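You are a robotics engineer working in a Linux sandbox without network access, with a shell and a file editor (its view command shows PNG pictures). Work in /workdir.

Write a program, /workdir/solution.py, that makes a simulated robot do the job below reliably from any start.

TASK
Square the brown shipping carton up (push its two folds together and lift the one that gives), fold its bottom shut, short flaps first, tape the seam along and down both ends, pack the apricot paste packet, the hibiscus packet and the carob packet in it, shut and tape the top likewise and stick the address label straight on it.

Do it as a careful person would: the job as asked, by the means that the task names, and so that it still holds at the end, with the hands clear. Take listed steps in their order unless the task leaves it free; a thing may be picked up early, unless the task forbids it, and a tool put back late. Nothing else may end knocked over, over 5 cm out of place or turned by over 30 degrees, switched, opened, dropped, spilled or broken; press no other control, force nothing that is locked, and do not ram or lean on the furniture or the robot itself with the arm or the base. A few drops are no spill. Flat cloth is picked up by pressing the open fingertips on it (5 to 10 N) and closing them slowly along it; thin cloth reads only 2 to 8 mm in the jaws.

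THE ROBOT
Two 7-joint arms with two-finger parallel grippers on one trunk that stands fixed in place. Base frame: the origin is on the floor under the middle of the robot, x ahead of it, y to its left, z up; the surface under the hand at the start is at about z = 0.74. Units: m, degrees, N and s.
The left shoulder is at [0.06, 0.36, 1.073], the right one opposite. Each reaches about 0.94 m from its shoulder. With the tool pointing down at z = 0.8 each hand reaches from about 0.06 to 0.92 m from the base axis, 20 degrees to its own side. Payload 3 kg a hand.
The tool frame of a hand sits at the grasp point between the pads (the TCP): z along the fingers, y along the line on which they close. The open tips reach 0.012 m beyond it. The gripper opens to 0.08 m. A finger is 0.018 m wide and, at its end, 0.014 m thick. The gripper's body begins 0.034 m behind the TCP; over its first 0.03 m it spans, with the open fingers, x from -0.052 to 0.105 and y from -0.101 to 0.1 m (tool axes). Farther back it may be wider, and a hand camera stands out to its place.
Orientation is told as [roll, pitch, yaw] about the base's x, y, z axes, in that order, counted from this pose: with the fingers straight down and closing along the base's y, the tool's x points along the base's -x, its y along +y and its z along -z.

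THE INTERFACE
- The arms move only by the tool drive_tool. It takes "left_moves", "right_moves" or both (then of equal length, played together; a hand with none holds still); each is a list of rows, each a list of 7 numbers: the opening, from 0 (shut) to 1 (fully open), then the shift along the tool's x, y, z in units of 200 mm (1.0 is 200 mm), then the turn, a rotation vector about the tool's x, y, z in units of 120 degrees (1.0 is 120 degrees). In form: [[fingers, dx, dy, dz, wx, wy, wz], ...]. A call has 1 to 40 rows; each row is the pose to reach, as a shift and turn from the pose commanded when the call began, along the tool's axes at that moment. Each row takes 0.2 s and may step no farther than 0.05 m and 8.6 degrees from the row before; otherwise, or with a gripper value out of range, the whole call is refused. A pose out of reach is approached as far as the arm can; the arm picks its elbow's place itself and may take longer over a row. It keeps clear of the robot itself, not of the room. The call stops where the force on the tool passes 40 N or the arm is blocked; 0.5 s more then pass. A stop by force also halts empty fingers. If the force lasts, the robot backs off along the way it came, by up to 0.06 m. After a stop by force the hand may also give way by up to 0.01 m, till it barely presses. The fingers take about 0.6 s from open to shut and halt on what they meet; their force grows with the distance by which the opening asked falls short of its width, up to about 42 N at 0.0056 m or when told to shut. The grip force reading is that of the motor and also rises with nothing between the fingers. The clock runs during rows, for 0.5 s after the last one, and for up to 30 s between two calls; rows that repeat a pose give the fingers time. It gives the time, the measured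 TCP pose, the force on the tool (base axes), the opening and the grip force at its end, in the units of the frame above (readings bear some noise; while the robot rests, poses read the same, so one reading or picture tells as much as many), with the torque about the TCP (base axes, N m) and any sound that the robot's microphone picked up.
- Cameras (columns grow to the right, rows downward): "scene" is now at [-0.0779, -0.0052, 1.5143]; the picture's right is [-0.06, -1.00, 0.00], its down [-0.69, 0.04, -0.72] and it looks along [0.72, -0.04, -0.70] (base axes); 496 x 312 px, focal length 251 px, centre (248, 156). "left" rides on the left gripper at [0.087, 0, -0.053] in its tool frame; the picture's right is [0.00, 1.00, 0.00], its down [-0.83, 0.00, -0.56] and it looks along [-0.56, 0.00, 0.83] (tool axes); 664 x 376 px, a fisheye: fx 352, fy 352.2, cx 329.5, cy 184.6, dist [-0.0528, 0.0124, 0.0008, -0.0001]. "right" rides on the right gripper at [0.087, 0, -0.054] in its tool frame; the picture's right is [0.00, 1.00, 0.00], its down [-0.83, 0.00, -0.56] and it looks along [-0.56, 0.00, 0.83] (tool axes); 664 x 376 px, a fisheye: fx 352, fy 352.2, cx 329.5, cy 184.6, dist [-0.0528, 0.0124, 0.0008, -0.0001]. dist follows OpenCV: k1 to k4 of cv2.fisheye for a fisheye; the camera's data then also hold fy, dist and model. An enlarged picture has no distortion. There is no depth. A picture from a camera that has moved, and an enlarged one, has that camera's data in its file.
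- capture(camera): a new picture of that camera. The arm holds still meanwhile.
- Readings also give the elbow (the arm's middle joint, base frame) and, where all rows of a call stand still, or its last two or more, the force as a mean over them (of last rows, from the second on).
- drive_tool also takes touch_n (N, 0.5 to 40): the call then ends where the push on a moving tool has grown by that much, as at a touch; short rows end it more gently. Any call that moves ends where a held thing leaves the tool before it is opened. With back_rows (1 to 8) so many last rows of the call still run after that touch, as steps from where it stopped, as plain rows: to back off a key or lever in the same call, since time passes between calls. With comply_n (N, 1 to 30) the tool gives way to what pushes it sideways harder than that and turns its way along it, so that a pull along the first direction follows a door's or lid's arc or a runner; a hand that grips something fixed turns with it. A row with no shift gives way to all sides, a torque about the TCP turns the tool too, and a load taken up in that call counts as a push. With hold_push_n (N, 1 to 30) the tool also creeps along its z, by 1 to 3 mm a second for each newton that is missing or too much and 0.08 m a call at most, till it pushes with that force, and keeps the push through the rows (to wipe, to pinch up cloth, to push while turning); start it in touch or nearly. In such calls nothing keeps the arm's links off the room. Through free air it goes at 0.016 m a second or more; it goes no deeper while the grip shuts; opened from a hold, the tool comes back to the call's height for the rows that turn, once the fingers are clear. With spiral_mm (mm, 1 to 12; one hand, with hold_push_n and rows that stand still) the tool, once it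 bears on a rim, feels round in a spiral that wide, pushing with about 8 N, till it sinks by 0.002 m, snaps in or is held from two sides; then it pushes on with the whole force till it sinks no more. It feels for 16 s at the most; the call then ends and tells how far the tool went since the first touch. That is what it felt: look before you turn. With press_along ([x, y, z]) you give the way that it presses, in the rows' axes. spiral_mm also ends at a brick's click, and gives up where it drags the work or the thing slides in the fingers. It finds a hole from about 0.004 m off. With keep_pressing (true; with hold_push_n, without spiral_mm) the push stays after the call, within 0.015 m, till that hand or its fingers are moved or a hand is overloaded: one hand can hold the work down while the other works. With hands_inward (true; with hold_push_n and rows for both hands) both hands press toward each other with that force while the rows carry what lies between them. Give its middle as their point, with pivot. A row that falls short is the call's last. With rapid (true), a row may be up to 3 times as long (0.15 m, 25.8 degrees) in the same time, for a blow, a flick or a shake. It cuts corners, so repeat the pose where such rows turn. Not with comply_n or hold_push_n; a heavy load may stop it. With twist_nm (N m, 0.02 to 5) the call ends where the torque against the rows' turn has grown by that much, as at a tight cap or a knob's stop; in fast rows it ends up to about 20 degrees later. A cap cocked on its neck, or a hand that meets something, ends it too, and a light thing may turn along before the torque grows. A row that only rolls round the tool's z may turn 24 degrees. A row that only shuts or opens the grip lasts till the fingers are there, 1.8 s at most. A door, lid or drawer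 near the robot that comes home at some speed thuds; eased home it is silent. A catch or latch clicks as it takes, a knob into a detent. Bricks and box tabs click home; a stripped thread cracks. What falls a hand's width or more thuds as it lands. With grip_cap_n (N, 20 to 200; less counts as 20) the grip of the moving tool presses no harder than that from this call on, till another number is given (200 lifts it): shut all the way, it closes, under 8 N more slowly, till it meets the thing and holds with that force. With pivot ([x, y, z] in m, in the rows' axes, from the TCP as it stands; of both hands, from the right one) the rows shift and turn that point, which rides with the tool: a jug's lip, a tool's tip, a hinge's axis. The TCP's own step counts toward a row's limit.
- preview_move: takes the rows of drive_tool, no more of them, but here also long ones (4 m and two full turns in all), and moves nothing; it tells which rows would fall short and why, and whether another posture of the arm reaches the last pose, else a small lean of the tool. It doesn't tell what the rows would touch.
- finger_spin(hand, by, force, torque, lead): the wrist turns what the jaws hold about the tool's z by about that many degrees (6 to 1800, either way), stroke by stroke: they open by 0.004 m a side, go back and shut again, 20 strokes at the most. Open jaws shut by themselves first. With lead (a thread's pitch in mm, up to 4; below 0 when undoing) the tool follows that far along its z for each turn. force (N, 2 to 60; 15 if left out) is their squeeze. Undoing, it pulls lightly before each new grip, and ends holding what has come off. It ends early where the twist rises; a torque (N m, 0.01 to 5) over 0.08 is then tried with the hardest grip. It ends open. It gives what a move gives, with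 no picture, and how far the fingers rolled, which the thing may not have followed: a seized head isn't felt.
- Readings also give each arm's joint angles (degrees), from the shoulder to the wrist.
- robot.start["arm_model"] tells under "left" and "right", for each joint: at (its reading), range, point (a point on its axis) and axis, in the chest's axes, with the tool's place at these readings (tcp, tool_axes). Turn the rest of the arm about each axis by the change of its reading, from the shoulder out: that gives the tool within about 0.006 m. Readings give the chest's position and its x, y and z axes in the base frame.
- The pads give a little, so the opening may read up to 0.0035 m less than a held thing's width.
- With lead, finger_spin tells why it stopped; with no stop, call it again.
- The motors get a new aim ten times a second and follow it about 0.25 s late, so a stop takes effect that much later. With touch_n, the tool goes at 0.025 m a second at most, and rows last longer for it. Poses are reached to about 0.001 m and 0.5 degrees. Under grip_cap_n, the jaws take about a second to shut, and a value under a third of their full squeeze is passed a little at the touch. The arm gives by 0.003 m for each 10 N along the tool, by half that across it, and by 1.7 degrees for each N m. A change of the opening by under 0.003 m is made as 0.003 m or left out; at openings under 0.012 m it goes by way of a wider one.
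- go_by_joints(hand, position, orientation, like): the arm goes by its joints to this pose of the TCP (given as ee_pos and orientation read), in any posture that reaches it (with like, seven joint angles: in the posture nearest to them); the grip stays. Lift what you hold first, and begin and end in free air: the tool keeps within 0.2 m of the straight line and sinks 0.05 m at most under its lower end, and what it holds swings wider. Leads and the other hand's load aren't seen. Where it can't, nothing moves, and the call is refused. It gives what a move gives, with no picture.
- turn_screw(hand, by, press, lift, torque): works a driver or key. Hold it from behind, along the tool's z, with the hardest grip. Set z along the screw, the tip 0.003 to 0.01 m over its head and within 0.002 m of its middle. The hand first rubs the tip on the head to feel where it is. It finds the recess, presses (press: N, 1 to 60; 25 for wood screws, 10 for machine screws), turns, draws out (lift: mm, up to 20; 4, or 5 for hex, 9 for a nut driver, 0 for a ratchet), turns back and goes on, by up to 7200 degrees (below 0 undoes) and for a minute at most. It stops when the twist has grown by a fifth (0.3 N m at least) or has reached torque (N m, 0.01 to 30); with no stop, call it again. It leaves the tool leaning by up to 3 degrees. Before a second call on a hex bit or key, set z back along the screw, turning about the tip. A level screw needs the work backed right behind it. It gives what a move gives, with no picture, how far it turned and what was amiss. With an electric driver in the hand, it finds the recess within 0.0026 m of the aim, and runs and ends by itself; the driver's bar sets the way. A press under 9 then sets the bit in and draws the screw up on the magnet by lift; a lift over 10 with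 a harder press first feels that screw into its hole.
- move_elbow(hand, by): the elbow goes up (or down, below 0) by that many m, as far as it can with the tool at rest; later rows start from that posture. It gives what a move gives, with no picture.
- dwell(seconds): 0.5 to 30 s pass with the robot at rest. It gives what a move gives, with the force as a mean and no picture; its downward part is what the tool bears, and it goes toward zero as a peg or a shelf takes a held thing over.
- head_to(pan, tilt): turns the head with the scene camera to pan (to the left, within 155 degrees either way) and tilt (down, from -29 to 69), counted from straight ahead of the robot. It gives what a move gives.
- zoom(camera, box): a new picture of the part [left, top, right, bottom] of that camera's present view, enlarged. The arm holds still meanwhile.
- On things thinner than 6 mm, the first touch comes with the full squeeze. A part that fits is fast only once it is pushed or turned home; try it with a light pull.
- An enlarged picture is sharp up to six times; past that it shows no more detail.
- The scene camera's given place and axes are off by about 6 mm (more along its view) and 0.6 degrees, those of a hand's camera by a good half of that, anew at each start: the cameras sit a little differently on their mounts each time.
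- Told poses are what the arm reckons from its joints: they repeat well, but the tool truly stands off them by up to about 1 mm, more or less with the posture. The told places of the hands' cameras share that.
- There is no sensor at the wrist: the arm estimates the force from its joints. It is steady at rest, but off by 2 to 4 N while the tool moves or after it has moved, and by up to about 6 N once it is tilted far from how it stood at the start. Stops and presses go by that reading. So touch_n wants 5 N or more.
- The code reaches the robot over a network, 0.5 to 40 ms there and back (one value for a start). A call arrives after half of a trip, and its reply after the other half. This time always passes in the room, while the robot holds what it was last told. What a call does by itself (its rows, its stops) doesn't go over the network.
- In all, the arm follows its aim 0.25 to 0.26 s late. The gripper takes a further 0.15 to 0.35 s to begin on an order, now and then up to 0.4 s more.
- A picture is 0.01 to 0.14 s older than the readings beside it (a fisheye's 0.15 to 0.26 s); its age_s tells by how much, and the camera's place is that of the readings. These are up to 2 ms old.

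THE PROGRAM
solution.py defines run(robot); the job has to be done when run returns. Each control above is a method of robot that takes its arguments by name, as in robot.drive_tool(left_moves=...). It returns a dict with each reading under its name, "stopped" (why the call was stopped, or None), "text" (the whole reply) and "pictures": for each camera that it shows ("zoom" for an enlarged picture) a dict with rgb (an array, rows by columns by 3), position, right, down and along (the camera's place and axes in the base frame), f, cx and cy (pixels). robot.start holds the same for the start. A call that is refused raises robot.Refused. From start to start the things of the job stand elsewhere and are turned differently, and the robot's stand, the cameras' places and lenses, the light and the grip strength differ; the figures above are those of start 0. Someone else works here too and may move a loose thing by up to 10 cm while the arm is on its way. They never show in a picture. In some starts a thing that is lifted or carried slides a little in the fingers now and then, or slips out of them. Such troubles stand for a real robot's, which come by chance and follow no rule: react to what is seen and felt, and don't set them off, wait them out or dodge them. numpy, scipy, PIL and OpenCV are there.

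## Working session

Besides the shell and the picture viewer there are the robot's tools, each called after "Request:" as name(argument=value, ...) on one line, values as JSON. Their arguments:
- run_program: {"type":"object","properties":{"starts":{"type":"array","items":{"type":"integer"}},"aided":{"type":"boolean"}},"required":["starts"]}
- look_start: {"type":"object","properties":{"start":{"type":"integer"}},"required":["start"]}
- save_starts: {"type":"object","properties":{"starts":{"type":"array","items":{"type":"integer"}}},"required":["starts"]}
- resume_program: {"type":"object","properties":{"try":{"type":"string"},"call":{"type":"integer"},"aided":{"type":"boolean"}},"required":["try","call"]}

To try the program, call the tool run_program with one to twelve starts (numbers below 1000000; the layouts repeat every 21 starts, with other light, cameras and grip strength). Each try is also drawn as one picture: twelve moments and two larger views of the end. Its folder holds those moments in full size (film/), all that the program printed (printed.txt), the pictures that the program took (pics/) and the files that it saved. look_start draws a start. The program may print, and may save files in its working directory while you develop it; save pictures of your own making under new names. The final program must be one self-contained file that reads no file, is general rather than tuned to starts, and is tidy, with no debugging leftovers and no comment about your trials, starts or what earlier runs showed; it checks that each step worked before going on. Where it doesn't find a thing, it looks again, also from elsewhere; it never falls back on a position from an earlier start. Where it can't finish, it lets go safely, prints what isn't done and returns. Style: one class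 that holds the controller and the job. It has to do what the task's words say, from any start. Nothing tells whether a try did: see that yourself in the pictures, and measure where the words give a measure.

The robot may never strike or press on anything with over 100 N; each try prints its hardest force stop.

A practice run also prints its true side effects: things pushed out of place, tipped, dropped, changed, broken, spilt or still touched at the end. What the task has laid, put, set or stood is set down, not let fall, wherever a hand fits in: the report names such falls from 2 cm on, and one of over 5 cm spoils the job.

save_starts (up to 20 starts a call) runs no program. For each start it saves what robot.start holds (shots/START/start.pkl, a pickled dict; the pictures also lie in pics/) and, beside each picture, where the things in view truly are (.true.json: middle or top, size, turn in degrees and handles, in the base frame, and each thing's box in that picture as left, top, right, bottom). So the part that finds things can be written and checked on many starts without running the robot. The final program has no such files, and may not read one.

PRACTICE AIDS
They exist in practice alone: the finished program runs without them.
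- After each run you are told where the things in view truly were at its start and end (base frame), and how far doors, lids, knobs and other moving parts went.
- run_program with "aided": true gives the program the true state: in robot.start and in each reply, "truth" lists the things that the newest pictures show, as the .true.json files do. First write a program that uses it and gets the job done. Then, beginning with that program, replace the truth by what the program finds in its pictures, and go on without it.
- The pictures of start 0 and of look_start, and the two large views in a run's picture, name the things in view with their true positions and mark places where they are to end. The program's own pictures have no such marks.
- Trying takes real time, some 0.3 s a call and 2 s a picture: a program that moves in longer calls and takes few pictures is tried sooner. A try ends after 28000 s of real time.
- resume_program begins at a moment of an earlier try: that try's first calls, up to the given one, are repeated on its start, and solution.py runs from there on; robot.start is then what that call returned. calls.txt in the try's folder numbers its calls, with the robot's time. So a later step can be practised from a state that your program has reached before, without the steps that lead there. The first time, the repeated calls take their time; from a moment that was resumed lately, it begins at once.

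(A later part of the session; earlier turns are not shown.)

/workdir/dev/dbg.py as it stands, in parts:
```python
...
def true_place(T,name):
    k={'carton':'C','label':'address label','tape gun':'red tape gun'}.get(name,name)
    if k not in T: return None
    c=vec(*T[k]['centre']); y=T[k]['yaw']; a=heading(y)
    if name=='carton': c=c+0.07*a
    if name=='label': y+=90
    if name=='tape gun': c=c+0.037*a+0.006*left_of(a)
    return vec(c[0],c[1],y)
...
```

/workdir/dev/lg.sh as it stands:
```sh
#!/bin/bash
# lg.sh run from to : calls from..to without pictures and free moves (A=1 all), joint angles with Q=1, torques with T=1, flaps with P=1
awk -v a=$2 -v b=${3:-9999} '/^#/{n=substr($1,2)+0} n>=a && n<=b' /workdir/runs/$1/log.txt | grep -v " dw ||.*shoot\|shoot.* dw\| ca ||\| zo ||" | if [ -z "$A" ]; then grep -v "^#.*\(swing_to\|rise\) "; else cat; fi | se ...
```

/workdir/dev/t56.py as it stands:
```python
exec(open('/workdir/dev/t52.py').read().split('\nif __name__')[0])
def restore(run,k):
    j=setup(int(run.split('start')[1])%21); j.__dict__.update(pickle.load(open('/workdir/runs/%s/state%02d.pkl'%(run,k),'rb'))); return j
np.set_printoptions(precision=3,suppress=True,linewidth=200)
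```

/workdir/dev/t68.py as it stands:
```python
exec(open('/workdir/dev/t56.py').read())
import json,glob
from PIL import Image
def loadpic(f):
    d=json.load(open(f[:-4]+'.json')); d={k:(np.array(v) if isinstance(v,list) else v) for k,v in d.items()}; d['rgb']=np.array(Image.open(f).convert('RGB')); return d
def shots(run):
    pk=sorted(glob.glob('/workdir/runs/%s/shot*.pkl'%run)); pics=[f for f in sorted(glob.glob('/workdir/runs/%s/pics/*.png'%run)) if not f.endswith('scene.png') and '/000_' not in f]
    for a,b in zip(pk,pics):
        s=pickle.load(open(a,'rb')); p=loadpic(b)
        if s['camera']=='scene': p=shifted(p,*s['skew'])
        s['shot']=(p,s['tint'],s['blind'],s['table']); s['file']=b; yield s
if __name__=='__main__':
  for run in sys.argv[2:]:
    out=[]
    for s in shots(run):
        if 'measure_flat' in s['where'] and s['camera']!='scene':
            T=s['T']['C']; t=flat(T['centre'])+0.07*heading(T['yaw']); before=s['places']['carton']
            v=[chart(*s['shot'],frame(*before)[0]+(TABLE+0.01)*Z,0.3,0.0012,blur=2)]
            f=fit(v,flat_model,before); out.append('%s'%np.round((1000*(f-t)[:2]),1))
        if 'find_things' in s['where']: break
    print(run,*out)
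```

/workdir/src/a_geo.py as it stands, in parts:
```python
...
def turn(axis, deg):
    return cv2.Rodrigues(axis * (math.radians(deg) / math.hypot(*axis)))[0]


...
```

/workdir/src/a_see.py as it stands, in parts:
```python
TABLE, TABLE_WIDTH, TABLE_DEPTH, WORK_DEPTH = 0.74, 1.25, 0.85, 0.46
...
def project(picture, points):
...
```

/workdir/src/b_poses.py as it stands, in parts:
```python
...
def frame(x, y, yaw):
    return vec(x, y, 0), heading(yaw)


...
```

```bash
cd /workdir; n=$(grep "STEP 7" runs/082_start12/log.txt | head -1 | sed 's/.*call \([0-9]*\).*/\1/'); T=1 A=1 W=250 dev/lg.sh 082_start12 $n $((n+52)) | sed 's/C\[.*y-[0-9]* //'
```

```text
   SEE model 0.65 [698 -10] [23 102 49] err [2.7 -1.1 -0.1]
STEP 7 tape the bottom at call 118 t=270
   SEE model 0.64 [698 -10] [23 108 48] err [3.2 -0.9 -0.2]
#120 tape.take.reach_for.approach L[466 469 1123] F[-1 -1 0] T[0.02 -0.19 0.06] o56.4 ||  C[667 57 861] y-157
#121 tape.take.reach_for.approach.swing_to go | L[693 412 1124] F[-2 -1 0] T[-0.07 -0.25 -0.03] o56.4 || C[667 57 861] y-157
#122 tape.take.reach_for.approach.swing_to go | L[850 432 1071] F[-2 -2 0] T[0.13 -0.22 0.07] o56.4 ||  C[667 57 861] y-157
#123 tape.take.reach_for.approach L[870 435 855] F[-2 0 -0] T[-0.03 -0.07 0.09] o56.4 || C[667 57 861] y-157
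   SPOT tape gun 0.47 [908 369 283] err [0 7 3]
#126 tape.take L[870 441 811] F[-1 -0 0] T[-0.04 -0.10 0.12] o56.4 || C[667 57 861] y-157
#127 tape.take L[874 423 776] F[-0 0 0] T[-0.06 0.03 0.16] o30.2 || C[667 57 861] y-157
#128 tape.take L[873 424 777] F[-1 -1 3] T[0.00 0.11 0.16] o23.2 || HELD red t[-31 17 6]g22 tilt6/10
#129 tape.take L[874 424 865] F[-2 -1 -4] T[0.23 0.26 -0.02] o21.9 || HELD red t[-31 18 4]g22 tilt52/52
#130 tape.rise L[872 423 1198] F[-2 -1 -3] T[0.20 0.18 0.08] o21.9 ||  HELD red t[-31 18 5]g22 tilt52/52
#131 tape.swing_to go | L[781 359 1154] F[-1 -0 -3] T[0.05 0.24 0.01] o21.9 || HELD red t[-31 17 5]g22 tilt30/30
#132 tape.swing_to go | L[665 278 1154] F[-2 1 -5] T[-0.08 -0.06 0.18] o21.9 || HELD red t[-31 17 5]g22 tilt28/28
#133 tape.swing_to go | L[573 194 1154] F[-1 2 -4] T[-0.32 0.15 0.37] o21.9 || HELD red t[-28 17 8]g22 tilt59/55
#134 tape.swing_to go | L[526 164 1154] F[-2 2 -4] T[0.04 0.21 0.39] o21.9 || HELD red t[-28 18 8]g22 tilt95/90
#135 tape.steady.approach R[474 -432 1123] F[2 -0 1] T[-0.08 0.16 0.09] o79.9 || HELD red t[-28 17 9]g22 tilt95/90
#136 tape.steady.approach.swing_to go | R[662 -276 1119] F[0 1 -1] T[-0.06 0.13 -0.08] o79.9 || HELD red t[-29 17 8]g23 tilt95/90
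#137 tape.steady.approach.swing_to go | R[783 -84 1054] F[-1 -1 -1] T[0.13 0.00 0.02] o79.9 || HELD red t[-29 17 9]g22 tilt95/90
#138 tape.steady.approach R[785 -84 1010] F[-1 -1 -2] T[0.28 0.00 -0.08] o79.9 || HELD red t[-29 17 8]g22 tilt95/90
#139 tape.steady R[746 8 989] F[-0 -1 -1] T[0.25 0.00 -0.04] o79.9 || HELD red t[-29 17 8]g22 tilt95/90
#140 tape.steady R[747 9 934] F[-1 0 8] T[-0.04 0.08 0.17] o65.9 || HELD red t[-28 17 8]g22 tilt95/90
#141 tape.steady R[747 9 930] F[-2 1 9] T[0.01 0.03 0.17] o65.6 || HELD red t[-29 17 8]g22 tilt95/90
#142 tape.steady R[747 8 928] F[-3 -0 11] T[0.05 0.12 0.18] o65.6 || HELD red t[-28 17 8]g22 tilt95/90
#143 tape.steady R[747 8 928] F[-3 -0 15] T[0.09 0.26 0.17] o65.9 || HELD red t[-28 17 8]g22 tilt95/90
   SEE <lambda> 0.62 [698 -12] [24] err [2.2 -1.8 -0.4]
#145 tape.run_tape L[472 -98 1015] F[-3 2 -3] T[0.08 0.14 0.51] o21.9 || HELD red t[-29 16 8]g22 tilt95/90
#146 tape.run_tape.press_wall.roll L[484 -92 1015] F[-4 2 -5] T[-0.05 0.12 0.63] o21.9 || HELD red t[-29 17 8]g22 tilt95/90
#147 tape.run_tape.press_wall.roll L[487 -91 1015] F[-5 2 -4] T[0.00 0.43 0.57] o21.9 || HELD red t[-29 17 9]g22 tilt95/90
#148 tape.run_tape.press_wall.roll L[489 -91 1015] F[-7 1 -4] T[-0.13 0.60 0.55] o21.9 || HELD red t[-28 17 9]g22 tilt95/90
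#149 tape.run_tape.press_wall.roll L[491 -90 1015] F[-6 0 -5] T[-0.27 0.57 0.49] o22.1 || HELD red t[-29 18 9]g22 tilt95/90
#150 tape.run_tape.press_wall.roll L[493 -89 1015] F[-6 1 -4] T[-0.21 0.65 0.50] o22.4 || HELD red t[-29 19 9]g22 tilt95/90
#151 tape.run_tape L[468 -99 1033] F[-2 2 -5] T[0.20 0.21 0.33] o21.9 || HELD red t[-30 17 8]g22 tilt95/90
FAILED 7 RuntimeError('the tape did not catch') | run_tape:1358 < tape:1304 < f:1585
#152 BACK.wait dw || HELD red t[-29 17 8]g22 tilt95/90
#153 BACK.let_go.withdraw R[747 8 949] F[-2 -0 2] T[0.10 0.06 -0.20] o66.4 || HELD red t[-29 18 8]g22 tilt95/90
#154 BACK.let_go.withdraw R[809 -140 998] F[-1 1 -1] T[0.01 0.00 -0.02] o66.2 || HELD red t[-29 18 9]g22 tilt95/90
#155 BACK.park.rise R[808 -140 1070] F[0 -0 -2] T[0.03 0.02 -0.01] o66.2 || HELD red t[-29 17 8]g22 tilt95/90
#156 BACK.park.swing_to go | R[667 -310 1128] F[0 0 -1] T[-0.02 0.16 0.04] o66.2 || HELD red t[-29 18 8]g22 tilt95/90
#157 BACK.park.swing_to go | R[473 -432 1123] F[4 -2 -0] T[0.14 0.55 0.10] o66.2 || HELD red t[-29 18 8]g22 tilt95/90
#158 BACK.put_back.approach.rise L[469 -99 1201] F[-2 2 -4] T[0.11 0.21 0.34] o21.9 || HELD red t[-29 17 8]g22 tilt94/90
#159 BACK.put_back.approach L[469 -98 1201] F[-2 2 -4] T[0.14 0.21 0.36] o21.9 || HELD red t[-30 17 8]g22 tilt95/90
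#160 BACK.put_back.approach.swing_to go | L[571 -43 1200] F[-2 1 -4] T[-0.04 0.07 0.65] o21.9 || HELD red t[-29 17 9]g22 tilt72/70
#161 BACK.put_back.approach.swing_to go | L[695 77 1201] F[-2 2 -5] T[-0.24 0.29 0.26] o21.9 || HELD red t[-30 17 8]g22 tilt47/50
#162 BACK.put_back.approach.swing_to go | L[806 243 1200] F[-1 -0 -4] T[0.12 0.11 0.07] o21.9 || HELD red t[-30 17 8]g22 tilt37/42
#163 BACK.put_back.approach.swing_to go | L[872 422 1200] F[-2 -1 -4] T[0.21 0.18 0.14] o21.9 ||  HELD red t[-30 17 8]g22 tilt52/52
#164 BACK.put_back.approach L[874 422 867] F[-2 -1 -3] T[0.23 0.30 0.08] o21.9 || HELD red t[-31 18 8]g22 tilt52/52
#165 BACK.put_back L[874 421 779] F[-1 -0 -1] T[-0.38 0.01 0.14] o21.9 || HELD red t[-31 18 5]g22 tilt10/10
#166 BACK.put_back L[874 422 779] F[-1 -0 -0] T[-0.05 -0.13 0.14] o64.5 || C[690 27 861] y-164
#167 BACK.put_back L[862 412 858] F[-1 -0 0] T[-0.08 -0.11 -0.06] o64.5 || C[690 27 861] y-164
#168 BACK L[862 412 858] F[-1 -0 0] T[-0.07 -0.10 -0.05] o64.5 || C[690 27 861] y-164
#169 BACK L[858 409 886] F[-1 -0 0] T[-0.03 -0.18 -0.10] o64.5 || C[690 27 861] y-164
#170 BACK.park.rise L[857 409 1070] F[-1 -0 -1] T[-0.02 -0.32 0.09] o64.5 ||  C[690 27 861] y-164
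```

```bash
cd /workdir; cat dev/t65.py; python3 dev/t65.py 082; grep -n "FAILED\|BACKOFF" runs/082_start12/log.txt; awk '/^#/{n=substr($1,2)+0} n>=139 && n<=166' runs/082_start12/log.txt | grep -o "^#[0-9]*\|C\[.*y-[0-9]* t[0-9]*" | paste -sd' ' | fold -w 220
```

```text
exec(open('/workdir/src/a_geo.py').read())
import re,glob,sys
for f in sorted(glob.glob('/workdir/runs/%s*/log.txt'%sys.argv[1])):
    L=open(f).read().split('\n'); cur=None
    for i,l in enumerate(L):
        if not l.startswith('#'): continue
        if 'press_wall' in l:
            g=lambda k:vec(*map(float,re.search(k+r'\[([^]]*)\]',l)[1].split()))
            R=forward('left',g(' q'))[1]; t=R[:,1]*(1,1,0); t=unit(t)*np.sign(t[0]); n=left_of(t)
            T,F,p=g(' T')@n,g(' F')@t,g(' L')@t
            if cur is None: cur=(T,F,p); s=''
            s+=' %.0f:%.1f/%.0f%s%s'%(p-cur[2],(T-cur[0])/0.143,cur[1]-F,'R' if 'rip' in L[i+1] and 'NOTE' in L[i+1] else '','^' if float(re.search(r' o([\d.]+)',l)[1])>22.15 else '')
        elif cur is not None:
            if T>cur[0]: print(f.split('/')[3],re.search(r'g(\d+)$',L[i-1] if L[i-1][0]=='#' else L[i-2])[0] if 'HELD' in (L[i-1] if L[i-1][0]=='#' else L[i-2]) else '',s,'  >R' if 'rip' in L[i+1] else '')
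            cur=None
198:FAILED 7 RuntimeError('the tape did not catch') | run_tape:1358 < tape:1304 < f:1585
257:FAILED 7 RuntimeError('the tape did not catch') | run_tape:1358 < tape:1304 < f:1585
334:FAILED 7 RuntimeError('the left hand fell short of its goal') | move:663 < roll:1322 < press_top:1345 < run_tape:1367 < tape:1304 < f:1585
#139 C[667 57 861] y-157 t90 #140 C[667 55 861] y-156 t90 #141 C[667 55 861] y-156 t90 #142 C[667 55 861] y-156 t90 #143 C[667 55 861] y-156 t90 #144 C[667 55 861] y-156 t90 #145 C[667 55 861] y-156 t90 #146 C[667 55 861
] y-156 t90 #147 C[667 55 861] y-156 t90 #148 C[667 55 861] y-156 t90 #149 C[667 55 861] y-156 t90 #150 C[667 55 861] y-156 t90 #151 C[667 55 861] y-156 t90 #152 C[667 55 861] y-156 t90 #153 C[667 56 861] y-156 t90 #154 
C[690 27 861] y-164 t90 #155 C[690 27 861] y-164 t90 #156 C[690 27 861] y-164 t90 #157 C[690 27 861] y-164 t90 #158 C[690 27 861] y-164 t90 #159 C[690 27 861] y-164 t90 #160 C[690 27 861] y-164 t90 #161 C[690 27 861] y-1
64 t90 #162 C[690 27 861] y-164 t90 #163 C[690 27 861] y-164 t90 #164 C[690 27 861] y-164 t90 #165 C[690 27 861] y-164 t90 #166 C[690 27 861] y-164 t90Traceback (most recent call last):
  File "/workdir/dev/t65.py", line 14, in <module>
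    if T>cur[0]: print(f.split('/')[3],re.search(r'g(\d+)$',L[i-1] if L[i-1][0]=='#' else L[i-2])[0] if 'HELD' in (L[i-1] if L[i-1][0]=='#' else L[i-2]) else '',s,'  >R' if 'rip' in L[i+1] else '')
                                       ~~~~~~~~~~~~~~~~~~~~~~~~~~~~~~~~~~~~~~~~~~~~~~~~~~~~~~~~~~^^^
TypeError: 'NoneType' object is not subscriptable
```

View /workdir/runs/082_start12/film.png

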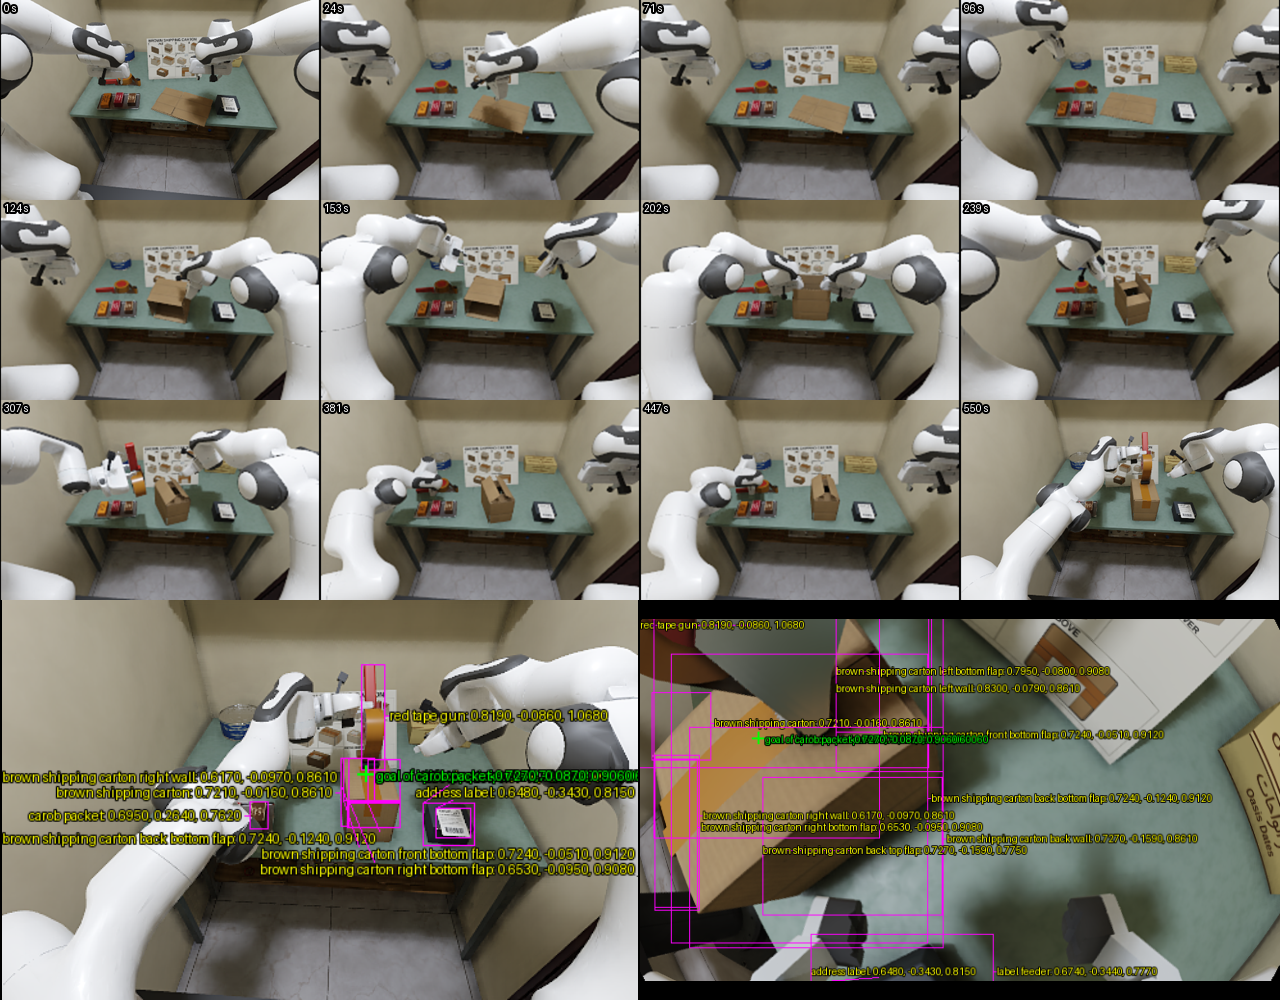

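```bash
cd /workdir; sed -i "s/r'g(\\\\d+)\$'/r'g(\\\\d+)'/" dev/t65.py; python3 - <<'E'
s=open('/workdir/dev/t65.py').read()
s=s.replace("r'g(\\d+)',L","r'\\]g(\\d+)',L").replace("r'g(\\d+)$',L","r'\\]g(\\d+)',L")
open('/workdir/dev/t65.py','w').write(s)
E
python3 dev/t65.py 082; python3 dev/t65.py 069; python3 dev/t65.py 067; T=1 W=250 dev/lg.sh 082_start12 195 269 | grep "run_tape\|FAILED\|NOTE" | sed 's/C\[.*y-[0-9]* //; s/tape.run_tape//'
```

```text
082_start10 ]g33  0:0.0/0 2:0.3/-2 7:3.8/2 9:5.0/4R 10:4.9/4 10:5.4/4   >R
082_start12 ]g22  0:0.0/0 5:1.9/1 7:3.3/3 7:3.5/3 14:3.9/2^ 
082_start12 ]g22  0:0.0/0 -1:3.0/3 5:4.0/4 4:4.4/4 6:4.7/4^ 
082_start12 ]g22  0:0.0/0 -0:1.8/2R 3:1.9/1^ 
082_start14 ]g22  0:0.0/0 1:1.4/2 3:3.5/5 5:4.8/5R 5:4.8/5^ 7:4.9/5^ 8:5.0/5^   >R
082_start14 ]g22  0:0.0/0 2:-0.1/-1 6:-0.2/-1 13:0.1/-1 11:2.5/3 15:4.4/4R 11:3.7/4^ 10:4.5/5^   >R
082_start5 ]g37  0:0.0/0 7:0.1/0 10:-0.0/0 12:1.9/2 15:3.7/4 15:6.2/6R   >R
082_start5 ]g36  0:0.0/0 3:0.3/0 10:0.2/0 9:0.1/1 10:2.5/2 12:3.4/4 15:5.7/5R   >R
082_start8 ]g24  0:0.0/0 8:-0.3/3 5:1.2/2 13:3.5/7R 12:3.9/5^   >R
082_start8 ]g24  0:0.0/0 -2:-0.5/-1 -2:-0.7/0 6:1.0/-0 8:3.1/5R 10:3.5/4^   >R
069_start10 ]g33  0:0.0/0 0:2.8/3R 3:3.9/5 4:3.9/5 6:4.1/6^   >R
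069_start10 ]g32  0:0.0/0 -1:3.4/4 5:4.9/3R 5:5.1/3 5:4.9/3 8:5.7/4   >R
069_start10 ]g33  0:0.0/0 5:1.0/0 8:4.0/4R 9:5.5/7   >R
069_start11 ]g43  0:0.0/0 3:2.1/0 8:3.8/2 4:6.1/3 
069_start11 ]g43  0:0.0/0 3:0.6/0 5:1.2/1R 7:4.2/3 7:4.8/4R 4:5.9/5   >R
069_start11 ]g43  0:0.0/0 4:0.1/0 7:2.3/2 10:4.7/4R 11:5.9/5   >R
069_start12 ]g22  0:0.0/0 3:2.1/1 9:4.4/3 9:4.6/4 13:4.8/3^ 
069_start13 ]g26  0:0.0/0 7:-0.1/0 11:2.4/3 11:4.2/4R 13:4.4/4   >R
069_start13 ]g26  0:0.0/0 8:0.1/-1 8:2.6/0 10:4.0/2R 8:4.7/4   >R
069_start14 ]g22  0:0.0/0 8:0.7/-1 12:0.3/-1 17:0.1/-0 16:0.2/1 21:0.1/1 26:-0.1/-0 31:-0.5/-1 33:0.4/1 31:-0.5/0 34:0.4/1 43:0.4/1 43:0.5/1 46:0.3/1 52:0.2/2 
069_start14 ]g22  0:0.0/0 4:-0.3/-1 7:-0.1/-1 10:0.3/-1 13:0.4/-1 16:1.3/-1 19:0.8/-1 22:0.4/-1 25:0.5/-1 28:0.9/-1 31:0.7/-1 34:0.8/-0 37:0.7/-0 40:0.7/0 43:0.6/0 
069_start14 ]g23  0:0.0/0 3:-0.2/-0 5:2.6/1 7:3.9/3 9:4.1/3^ 11:4.3/3^ 12:4.5/3^ 
067_start1 ]g26  0:0.0/0 3:-1.3/0 6:-0.8/-0 8:2.1/3 10:4.4/4 12:4.2/6 13:4.2/7^ 
067_start1 ]g26  0:0.0/0 4:-1.5/1 6:1.2/4 7:3.0/6R 10:3.8/6 12:3.9/6^   >R
067_start1 ]g26  0:0.0/0 -1:0.3/-1 5:-0.5/-0 8:-1.5/-0 9:1.6/2 15:3.2/4R 16:3.9/3^   >R
067_start2 ]g27  0:0.0/0 4:0.2/2 8:2.0/4 9:4.4/4R 5:4.3/6 6:4.1/5 7:4.2/6^   >R
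067_start2 ]g27  0:0.0/0 -1:-0.1/1 -2:-0.2/0 5:-0.1/-0 7:1.1/3 9:3.2/6 6:5.2/6R 12:5.4/6^   >R
067_start3 ]g31  0:0.0/0 2:0.2/1 7:2.4/3 1:3.2/5R 4:4.8/6 5:5.2/6^   >R
067_start3 ]g31  0:0.0/0 3:0.0/0 7:0.5/-0 7:0.5/-0 5:3.9/3 11:5.2/4R 11:5.2/4 12:4.6/4 13:6.2/5   >R
067_start4 ]g25  0:0.0/0 3:0.1/1 5:2.4/2 7:4.6/5R 9:5.6/5   >R
067_start4 ]g25  0:0.0/0 1:-0.1/-1 3:0.0/0 12:3.6/2 8:4.6/5R 8:4.6/5 10:4.8/4^   >R
067_start6 ]g36  0:0.0/0 7:0.1/-1 10:0.4/-2 7:2.4/-0 10:4.9/2R 16:5.3/3 16:5.6/3   >R
067_start9 ]g42  0:0.0/0 5:0.8/-1 8:0.1/0 6:4.2/4 4:4.8/3R 5:5.6/4   >R
#199  L[477 -104 1015] F[-1 1 -4] T[0.10 0.01 0.57] o21.9 || HELD red t[-28 17 11]g22 tilt96/90
#200 .press_wall.roll L[491 -100 1015] F[-3 3 -5] T[-0.04 0.03 0.49] o21.9 || HELD red t[-29 17 10]g22 tilt96/90
#201 .press_wall.roll L[492 -100 1015] F[-6 2 -5] T[-0.14 0.44 0.51] o21.9 || HELD red t[-29 17 11]g22 tilt96/90
#202 .press_wall.roll L[494 -100 1016] F[-7 2 -5] T[-0.22 0.58 0.40] o22.1 || HELD red t[-29 18 11]g22 tilt96/90
#203 .press_wall.roll L[496 -99 1016] F[-7 2 -4] T[-0.17 0.64 0.46] o22.1 || HELD red t[-28 17 10]g22 tilt96/90
#204 .press_wall.roll L[498 -99 1015] F[-7 1 -5] T[-0.19 0.68 0.40] o22.4 || HELD red t[-28 18 11]g22 tilt96/90
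#205  L[471 -106 1033] F[-2 2 -5] T[0.08 0.17 0.29] o21.9 || HELD red t[-29 17 10]g23 tilt95/90
FAILED 7 RuntimeError('the tape did not catch') | run_tape:1358 < tape:1304 < f:1585
#253  L[490 -101 1016] F[-2 3 -3] T[0.14 0.16 0.51] o21.9 || HELD red t[-30 17 8]g22 tilt92/90
#254 .press_wall.roll L[503 -100 1016] F[-5 2 -4] T[0.00 0.45 0.65] o21.9 || HELD red t[-29 17 8]g22 tilt92/90
#255 .press_wall.roll L[505 -100 1016] F[-7 2 -4] T[-0.04 0.70 0.55] o21.9 || HELD red t[-29 18 8]g22 tilt92/90
   NOTE 255 ['heard: rip']
#256 .press_wall.roll L[508 -101 1017] F[-6 2 -4] T[-0.08 0.72 0.45] o22.4 || HELD red t[-30 18 7]g22 tilt92/90
#257 .roll L[508 -101 1050] F[-5 3 -6] T[-0.08 0.59 0.34] o22.4 || HELD red t[-29 18 7]g22 tilt92/90
#258 .roll L[526 -98 1070] F[-2 2 -4] T[-0.01 0.20 0.50] o21.9 || HELD red t[-31 18 7]g22 tilt92/90
#259 .press_top.roll L[526 -99 1067] F[-2 2 -3] T[0.06 0.05 0.55] o21.9 || HELD red t[-31 17 7]g22 tilt92/90
#260 .press_top.roll L[525 -99 1066] F[-3 2 0] T[0.11 -0.29 0.58] o21.9 || HELD red t[-30 17 8]g22 tilt92/90
   NOTE 260 ['heard: rip']
#261 .press_top.roll L[526 -99 1065] F[-3 3 3] T[0.16 -0.48 0.56] o21.9 || HELD red t[-30 17 7]g22 tilt92/90
#262 .roll L[551 -97 1064] F[-2 2 2] T[0.04 -0.51 0.35] o21.9 || HELD red t[-31 17 7]g22 tilt92/90
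   NOTE 262 ['heard: rip']
#263 .let_go.withdraw R[784 -88 948] F[-2 0 -2] T[0.13 -0.17 -0.17] o66.2 || HELD red t[-30 16 7]g22 tilt92/90
#264 .let_go.withdraw R[794 -247 999] F[-0 1 -2] T[0.20 -0.07 -0.19] o66.2 || HELD red t[-30 16 8]g22 tilt92/90
#265 .press_top.roll L[620 -92 1086] F[-4 2 2] T[0.00 -0.21 0.54] o22.4 || HELD red t[-30 17 7]g22 tilt92/90
   NOTE 265 ['heard: rip, rip']
#266 .press_top.roll L[694 -86 1098] F[-3 2 5] T[0.00 -0.05 0.63] o21.9 || HELD red t[-30 17 8]g22 tilt92/91
   NOTE 266 ['heard: rip, rip']
#267 .press_top.roll L[768 -81 1097] F[-3 2 5] T[-0.15 0.32 0.55] o21.9 || HELD red t[-30 18 8]g22 tilt92/91
   NOTE 267 ['heard: rip']
#268 .press_top.roll L[840 -75 1082] F[-3 2 2] T[-0.05 0.42 0.48] o21.9 || HELD red t[-29 18 8]g22 tilt91/90
   NOTE 268 ['heard: rip, rip']
#269 .press_top.roll L[851 -74 1079] F[-2 4 3] T[0.16 0.48 0.44] o21.9 || HELD red t[-30 19 7]g22 tilt91/90
   NOTE 269 ['left hand out of reach: row 5 (row 5: joint 7 at its end (1 is at the shoulder); short by 0.003 m and 1.0 degrees)']
FAILED 7 RuntimeError('the left hand fell short of its goal') | move:663 < roll:1322 < press_top:1345 < run_tape:1367 < tape:1304 < f:1585
```

```bash
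cd /workdir; for r in 082_start14 082_start8 082_start5; do grep "run_tape" runs/$r/log.txt | grep " L\[" | awk 'NR==1||NR==6||NR==12||NR==17||NR==22||NR==25' | sed 's/work.attempt.tape.run_tape//; s/||.*HELD//' | cut -c1-200; echo; done; grep -n "LIMITS\|def strains" -A6 src/a_geo.py | head -50; grep -h "swing_to.*HELD red" runs/082_start14/log.txt | sed 's/work.attempt.tape//; s/F\[.*HELD//' | head -12
```

```text
#146 t323  dr | L[467 -96 1016] F[-1 -0 -5] T[-0.14 -0.24 0.24] o22.0 q[26 11 15 138 147 66 -10]  red t[-34 17 5]g22 tilt91/90
#151 t328 .press_wall.roll dr | L[487 -89 1017] F[-5 -2 -4] T[-0.43 0.33 0.14] o22.2 q[24 12 14 136 144 67 -8]  red t[-34 17 5]g23 tilt91/90
#157 t338 .press_top.roll dr | L[504 -82 1067] F[-2 -0 3] T[0.21 -0.89 0.29] o22.2 q[24 7 13 134 142 62 -4]  red t[-35 16 4]g22 tilt91/90
#164 t361 .press_top.roll dr | L[729 9 1098] F[-3 -2 10] T[-0.33 0.02 0.34] o22.0 q[12 26 8 103 122 60 60]  red t[-33 17 4]g22 tilt91/91
#169 t374 .press_top.roll dr | L[860 63 1056] F[-1 1 4] T[-0.36 0.37 0.21] o22.2 q[9 48 5 73 113 59 102]  red t[-31 18 4]g22 tilt90/91
#181 t394 .press_wall.roll dr | L[910 83 1032] F[-0 0 -4] T[0.17 -0.55 0.26] o22.0 q[9 62 3 52 108 58 109]  red t[-33 17 3]g22 tilt90/90

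#145 t324  dr | L[471 -104 1016] F[-2 0 -2] T[0.06 0.44 -0.11] o21.8 q[-8 18 49 136 146 60 -18]  red t[-31 18 5]g24 tilt89/90
#150 t328 .press_wall.roll dr | L[493 -94 1016] F[-6 -0 -2] T[-0.39 0.77 -0.20] o22.2 q[-9 19 48 133 142 60 -16]  red t[-30 19 4]g24 tilt89/90
#158 t353 .press_top.roll dr | L[663 -22 1100] F[-3 0 4] T[-0.21 -0.04 -0.07] o21.8 q[-15 24 43 112 122 51 33]  red t[-31 17 5]g24 tilt90/90
#163 t371 .press_top.roll dr | L[862 62 1060] F[-2 0 -1] T[-0.09 0.37 -0.07] o21.8 q[-8 52 33 72 96 46 98]  red t[-31 17 4]g24 tilt90/90
#177 t393 .press_wall.roll dr | L[910 82 1033] F[-0 1 -2] T[0.17 0.12 -0.18] o21.8 q[-3 65 29 53 88 48 107]  red t[-30 17 4]g24 tilt90/90
#180 t395 .press_wall.roll dr | L[902 80 1035] F[4 3 -2] T[0.34 -0.28 -0.54] o22.2 q[-4 62 29 57 90 48 105]  red t[-31 17 4]g24 tilt90/90

#146 t324  dr | L[487 -98 1016] F[-1 2 -2] T[1.00 -0.12 0.33] o21.9 q[18 13 22 135 147 64 -12]  red t[-29 18 7]g37 tilt89/90
#151 t328 .press_wall.roll dr | L[509 -88 1015] F[-6 2 -1] T[0.94 0.35 0.25] o21.9 q[16 15 21 133 144 64 -9]  red t[-30 18 7]g37 tilt89/90
#157 t339 .roll dr | L[548 -70 1065] F[-6 3 8] T[1.30 -0.69 0.40] o21.9 q[14 11 19 129 139 60 -4]  red t[-30 18 6]g37 tilt89/90
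#164 t370 .press_top.roll dr | L[876 77 1059] F[-4 4 4] T[0.87 0.22 0.32] o21.9 q[5 50 11 70 109 54 102]  red t[-31 17 7]g37 tilt89/90
#178 t392 .press_wall.roll dr | L[924 98 1034] F[-4 2 -1] T[1.22 -0.29 0.30] o21.9 q[6 65 8 48 103 55 110]  red t[-30 17 7]g37 tilt89/90
#181 t394 .press_wall.roll dr | L[916 96 1035] F[0 4 -2] T[1.46 -0.91 0.50] o21.9 q[5 62 9 52 104 55 107]  red t[-31 17 7]g37 tilt89/90

142:def strains(q, tilt):
143-    """How awkward postures are: elbow swung out, joints near their ends, arm stretched, wrist straight or folded right back."""
144-    room = np.minimum(q - JOINT_LOW, JOINT_HIGH - q)
145-    return ((tilt / 45) ** 2 + np.clip(1 - room / vec(20, 20, 20, 25, 20, 20, 25), 0, 1) ** 2 @ vec(2, 2, 2, 7, 2, 2, 2)
146-            + np.clip(1 - q[:, 5] / 25, 0, 2) ** 2 + (np.maximum(q[:, 5] - 135, 0) / 8) ** 2 + (q[:, 0] / 150) ** 2 + (q[:, 2] / 90) ** 2)
147-
148-
#132 t299 .swing_to go | L[779 364 1154]  red t[-33 18 4]g22 tilt32/33
#133 t301 .swing_to go | L[668 285 1155]  red t[-34 18 5]g23 tilt32/32
#134 t302 .swing_to go | L[575 202 1155]  red t[-34 18 5]g22 tilt56/56
#135 t304 .swing_to go | L[524 165 1154]  red t[-34 17 5]g22 tilt90/90
#137 t308 .steady.approach.swing_to go | R[660 -275 1117]  red t[-34 17 5]g22 tilt91/90
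#138 t310 .steady.approach.swing_to go | R[780 -85 1054]  red t[-34 17 5]g22 tilt91/90
#173 t380 .run_tape.steady.approach.swing_to go | R[734 -120 1054]  red t[-31 19 4]g22 tilt90/91
#174 t382 .run_tape.steady.approach.swing_to go | R[683 -124 1055]  red t[-32 18 4]g22 tilt90/90
#195 t416 .park.swing_to go | R[474 -433 1123]  red t[-33 16 3]g22 tilt89/90
#197 t418 .put_back.approach.swing_to go | L[839 147 1200]  red t[-34 17 4]g22 tilt62/63
#198 t420 .put_back.approach.swing_to go | L[852 263 1199]  red t[-33 18 4]g22 tilt47/46
#199 t422 .put_back.approach.swing_to go | L[864 367 1200]  red t[-33 19 4]g22 tilt45/44
```

```bash
cd /workdir; n=$(grep -n "did not catch" runs/069_start11/log.txt | head -1 | cut -d: -f1); sed -n "$((n-8)),$((n+75))p" runs/069_start11/log.txt | grep "run_tape\|NOTE\|FAILED" | sed 's/work.attempt.tape.run_tape//; s/ q\[[^]]*\]//; s/||.*HELD//' | cut -c1-150 | head -30; n=$(grep -n "did not catch" runs/067_start1/log.txt | head -1 | cut -d: -f1); sed -n "$((n-9)),$((n+5))p" runs/067_start1/log.txt | sed 's/work.attempt.tape.run_tape//; s/ q\[[^]]*\]//; s/||.*HELD//' | cut -c1-150;  grep -h "press_wall" runs/082_start{5,8,10,14}/log.txt | grep -o "tilt.*" | sort | uniq -c
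```

```text
#149 t-1 .see_droop.see_droop.shoot.shoot ca || bbf=90 btf=2 fbf=90 lbf=90 lw=88 rbf=90 rw=88 C[662 43 861] y-157 t90
#150 t335  dr | L[457 -99 1026] F[-3 -1 -1] T[0.33 0.43 0.20] o21.8  red t[-39 17 2]g43
#151 t336 .press_wall.roll dr | L[470 -94 1026] F[-4 0 -1] T[0.29 0.13 0.24] o21.8  red t[-38 17 3]g43
#152 t338 .press_wall.roll dr | L[473 -93 1026] F[-4 0 -2] T[0.09 0.38 0.09] o21.8  red t[-38 17 3]g43
#153 t338 .press_wall.roll dr | L[475 -93 1026] F[-6 -0 -1] T[0.12 0.64 0.04] o21.8  red t[-38 17 3]g43
#154 t339 .press_wall.roll dr | L[476 -92 1026] F[-6 -2 -0] T[0.02 0.96 -0.13] o21.8  red t[-38 17 3]g43
#155 t341  dr | L[451 -101 1044] F[-1 0 -3] T[0.19 0.18 0.03] o21.8  red t[-38 17 3]g42
FAILED 7 RuntimeError('the tape did not catch') | run_tape:1354 < tape:1297 < f:1590
#201 t420  dr | L[452 -120 1043] F[-1 -0 -4] T[0.11 0.24 0.00] o21.8  red t[-38 17 4]g43
#202 t421 .see_droop.see_droop.shoot.shoot.wait dw  red t[-38 17 4]g43
#203 t-1 .see_droop.see_droop.shoot.shoot ca || bbf=90 btf=3 fbf=90 lbf=90 lw=87 rbf=90 rw=87 C[681 10 861] y-162 t90
#204 t422  dr | L[462 -117 1026] F[-0 -0 -4] T[0.04 0.20 -0.10] o21.8  red t[-38 17 4]g43
#205 t423 .press_wall.roll dr | L[476 -114 1025] F[-2 -0 -4] T[0.03 0.21 -0.03] o21.8  red t[-38 17 4]g43
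#206 t424 .press_wall.roll dr | L[479 -113 1025] F[-2 -1 -3] T[0.04 0.30 -0.01] o21.8  red t[-38 17 5]g43
#207 t425 .press_wall.roll dr | L[481 -113 1025] F[-3 -0 -4] T[0.06 0.39 -0.03] o21.8  red t[-38 17 4]g43
   NOTE 207 ['heard: rip']
#208 t426 .press_wall.roll dr | L[483 -112 1025] F[-5 -1 -4] T[-0.06 0.81 -0.18] o21.8  red t[-38 17 4]g43
#209 t426 .press_wall.roll dr | L[483 -112 1025] F[-6 -1 -4] T[-0.14 0.88 -0.16] o21.8  red t[-39 16 4]g43
   NOTE 209 ['heard: rip']
#210 t427 .press_wall.roll dr | L[484 -112 1025] F[-7 -1 -4] T[-0.23 1.02 -0.12] o21.8  red t[-38 18 4]g43
#211 t430 .roll dr | L[484 -112 1059] F[-6 -1 -3] T[-0.04 1.00 -0.24] o21.8  red t[-38 17 4]g43
   NOTE 211 ['heard: rip, rip']
#212 t434 .roll dr | L[499 -107 1080] F[-1 1 -2] T[0.20 0.16 -0.12] o21.8  red t[-39 17 5]g43
#213 t435 .press_top.roll dr | L[499 -106 1076] F[-1 0 -1] T[0.28 0.25 -0.10] o21.8  red t[-38 17 4]g43
#214 t435 .press_top.roll dr | L[500 -108 1074] F[-1 1 2] T[0.35 0.04 0.00] o21.8  red t[-38 17 4]g44
#215 t436 .press_top.roll dr | L[499 -107 1073] F[-2 1 4] T[0.36 -0.07 0.01] o21.8  red t[-38 17 4]g43
   NOTE 215 ['heard: rip']
#216 t438 .roll dr | L[523 -100 1072] F[-3 1 4] T[0.23 -0.42 0.04] o21.8  red t[-38 17 5]g43
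   NOTE 216 ['heard: rip']
#217 t440 .let_go.withdraw dr | R[752 -47 948] F[-0 2 -1] T[0.07 -0.17 -0.22] o66.1  red t[-38 16 5]g43
#211 t504 .press_wall.roll dr | L[378 276 1026] F[-0 -4 -3] T[-0.10 1.03 -0.36] o22.0  red t[-38 18 10]g26
#212 t505 .press_wall.roll dr | L[380 276 1026] F[-2 -5 -3] T[-0.05 1.01 -0.28] o22.0  red t[-37 18 10]g26
#213 t506 .press_wall.roll dr | L[381 276 1025] F[-3 -4 -4] T[0.00 1.02 -0.15] o22.3  red t[-37 18 10]g26
#214 t509 .roll dr | L[382 276 1060] F[1 -4 -3] T[0.18 0.72 -0.52] o22.3  red t[-37 19 9]g26
#215 t512 .roll dr | L[396 280 1081] F[4 -4 -3] T[0.04 0.25 -0.29] o22.0  red t[-38 17 9]g26
#216 t513 .press_top.roll dr | L[396 280 1076] F[5 -3 -2] T[0.26 0.21 -0.23] o22.0  red t[-38 17 10]g26
#217 t514 .press_top.roll dr | L[396 280 1075] F[4 -4 0] T[0.23 -0.08 -0.15] o22.0  red t[-38 17 9]g26
#218 t515 .press_top.roll dr | L[396 279 1073] F[3 -4 3] T[0.21 -0.33 -0.02] o22.0  red t[-38 18 10]g26
#219 t517 .roll dr | L[420 284 1073] F[2 -3 3] T[0.04 -0.38 -0.08] o22.0  red t[-39 17 10]g26
FAILED 7 RuntimeError('the tape did not catch') | run_tape:1317 < tape:1258 < f:1528
#220 t520 work.attempt.back_off.back_off.wait dw  red t[-38 17 10]g26
#221 t521 work.attempt.back_off.back_off.let_go.withdraw dr | R[648 318 946] F[-2 5 2] T[-0.36 0.06 -0.09] o66.0  red t[-38 17 9]g26
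#222 t522 work.attempt.back_off.back_off.let_go.withdraw dr | R[677 161 995] F[0 2 -1] T[-0.34 0.07 0.24] o66.0  red t[-38 17 9]g26
#223 t524 work.attempt.back_off.back_off.park.rise dr | R[678 160 1070] F[-0 0 -0] T[-0.20 0.02 0.16] o66.0  red t[-38 17 9]g26
#224 t527 work.attempt.back_off.back_off.park.swing_to go | R[566 44 1070] F[-1 2 -0] T[-0.23 -0.14 0.03] o66.0  red t[-38 17 9]g26
      7 tilt88/90
     37 tilt89/90
     27 tilt90/90
     15 tilt91/90
```

```bash
cd /workdir; cat > dev/t70.py <<'E'
exec(open('/workdir/dev/t68.py').read().split('\nif __name__')[0])
ims=[]
for run in sys.argv[2:]:
    for s in shots(run):
        if 'reach_for' in s['where'] and 'tape' in s['where'] and s['camera']=='left':
            g=true_place(s['T'],'tape gun') if 'true_place' in globals() else s['places']['tape gun']
            p=s['shot'][0]; c,R=frame(*g)[0],turn(Z,g[2])
            for h in (0.055,):
                a=np.arange(-0.2,0.16,0.0006); b=np.arange(0.1,-0.13,-0.0006)
                pts=c+a[None,:,None]*R[:,0]+b[:,None,None]*R[:,1]+(TABLE+h)*Z
                im=cv2.remap(p['rgb'],project(p,pts).astype(np.float32),None,cv2.INTER_CUBIC); ims.append(np.clip(im*1.6,0,255).astype(np.uint8))
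            break
Image.fromarray(np.vstack([np.hstack(ims[i:i+2]) for i in range(0,len(ims),2)])).save('/workdir/tmp/m.png')
E
python3 dev/t70.py x 082_start12 082_start8 082_start14 082_start10; ls tmp | head -80 | paste -sd' '
```

```text
a.png a.py a.txt b.png b.txt c.png e1.py e2.py e3.py exp.py l0.png lay.png m.png o1.txt o2.txt p.py p1 p1.txt p2 p2.txt plan00.png plan01.png plan02.png plan04.png plan05.png plan09.png plan10.png plan16.png plan18.png r0.png s0.png scenes0.png scenes1.png t.py x.py x_label.py
```

View /workdir/tmp/m.png

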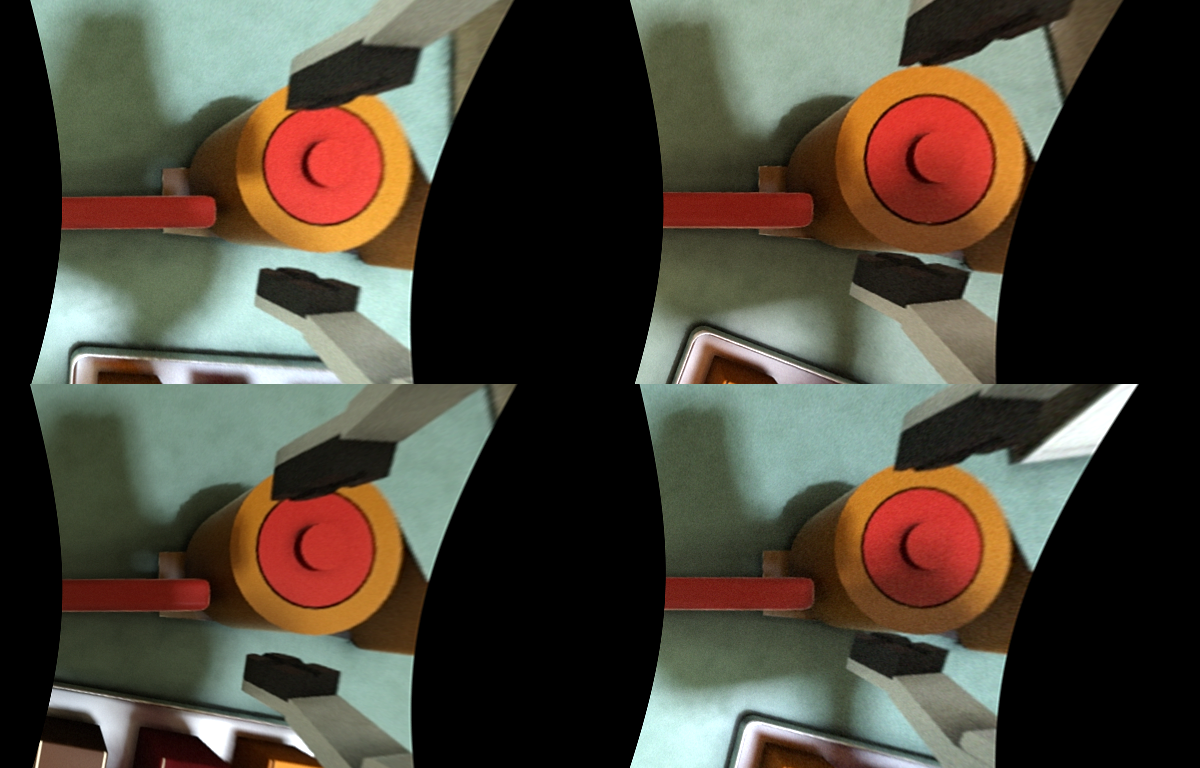

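```bash
cd /workdir; cat dev/mk.sh; tail -12 solution.py | cut -c1-250; grep -n "^#14[345] " runs/082_start12/log.txt | cut -c1-220; sed -n 142,147p runs/082_start12/calls.txt | cut -c1-150
```

```text
#!/bin/bash
# mk.sh first last tries [run folders to take the state from; RUN:STEP gives another first step]
cd /workdir; cat src/a_geo.py src/a_see.py src/b_poses.py src/c_arms.py src/d_look.py src/e_steps.py dev/dbg.py > solution.py
python3 - "$@" <<'P'
import sys,pickle,base64,zlib
first,last,tries=map(int,sys.argv[1:4]); s='\ndef run(robot):\n    j=Dev(robot); first=%d\n'%first
if len(sys.argv)>4:
    ds=[]
    for r in sys.argv[4:]:
        r,k=(r.split(':')+[first])[:2]; r=r.replace('runs/','')
        d=pickle.load(open('runs/%s/state%02d.pkl'%(r,int(k)),'rb')); print(r,'resume at call',d['n']); ds.append({**d,'first':int(k),'head':{**d['head'],'rgb':0*d['head']['rgb']}})
    s+='    import base64,zlib; ds=pickle.loads(zlib.decompress(base64.b64decode(%r)))\n'%base64.b64encode(zlib.compress(pickle.dumps(ds)))
    s+='    d=min(ds,key=lambda d:sum(math.dist(d["aim"][h][0],j.aim[h][0]) for h in HANDS)+0.001*abs(d.get("time",j.state["time"])-j.state["time"])+(math.dist(d["C"],j.robot.T["C"]["centre"]) if "C" in d and "C" in j.robot.T else 0)); j.robot.n=d.pop("n"); first=d.pop("first"); j.__dict__.update(d)\n'
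open('solution.py','a').write(s+'    j.drive(first,%d,%d)\n'%(last,tries))
P
python3 -m pyflakes solution.py 2>/dev/null; python3 -c "import ast;ast.parse(open('solution.py').read())"
                except (RuntimeError,s.robot.Refused) as e:
                    log('FAILED',k,repr(e),'|',' < '.join('%s:%d'%(f.name,f.lineno) for f in traceback.extract_tb(e.__traceback__)[::-1]))
                    if n[0]>=tries: print('GAVE UP',k,what,e); raise Stop
                    raise
            return what,f
        steps=[wrapped(k,*x) for k,x in list(enumerate(s.steps()))[first:last]]; s.steps=lambda:list(steps)
        try: s.work(); log('DONE t=%.0f'%s.state['time'])
        except (Stop,Slow): pass

def run(robot):
    j=Dev(robot); first=0
    j.drive(first,99,3)
188:#143 t314 work.attempt.tape.steady dr | R[747 8 928] F[-3 -0 15] T[0.09 0.26 0.17] o65.9 q[24 42 -1 86 64 41 80] || bbf=90 btf=2 fbf=90 lbf=90 lw=88 rbf=90 rw=88 C[667 55 861] y-156 t90 HELD red t[-28 17 8]g22 tilt95
189:#144 t-1 work.attempt.tape.see_carton.see_carton.shoot.shoot zo || bbf=90 btf=2 fbf=90 lbf=90 lw=88 rbf=90 rw=88 C[667 55 861] y-156 t90
191:#145 t319 work.attempt.tape.run_tape dr | L[472 -98 1015] F[-3 2 -3] T[0.08 0.14 0.51] o21.9 q[23 12 17 137 148 66 -11] || bbf=90 btf=2 fbf=90 lbf=90 lw=88 rbf=90 rw=88 C[667 55 861] y-156 t90 HELD red t[-29 16 8]g22
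142 313.0 s drive_tool
143 313.7 s drive_tool
144 313.7 s zoom
145 318.7 s drive_tool
146 320.2 s drive_tool
147 321.1 s drive_tool
```

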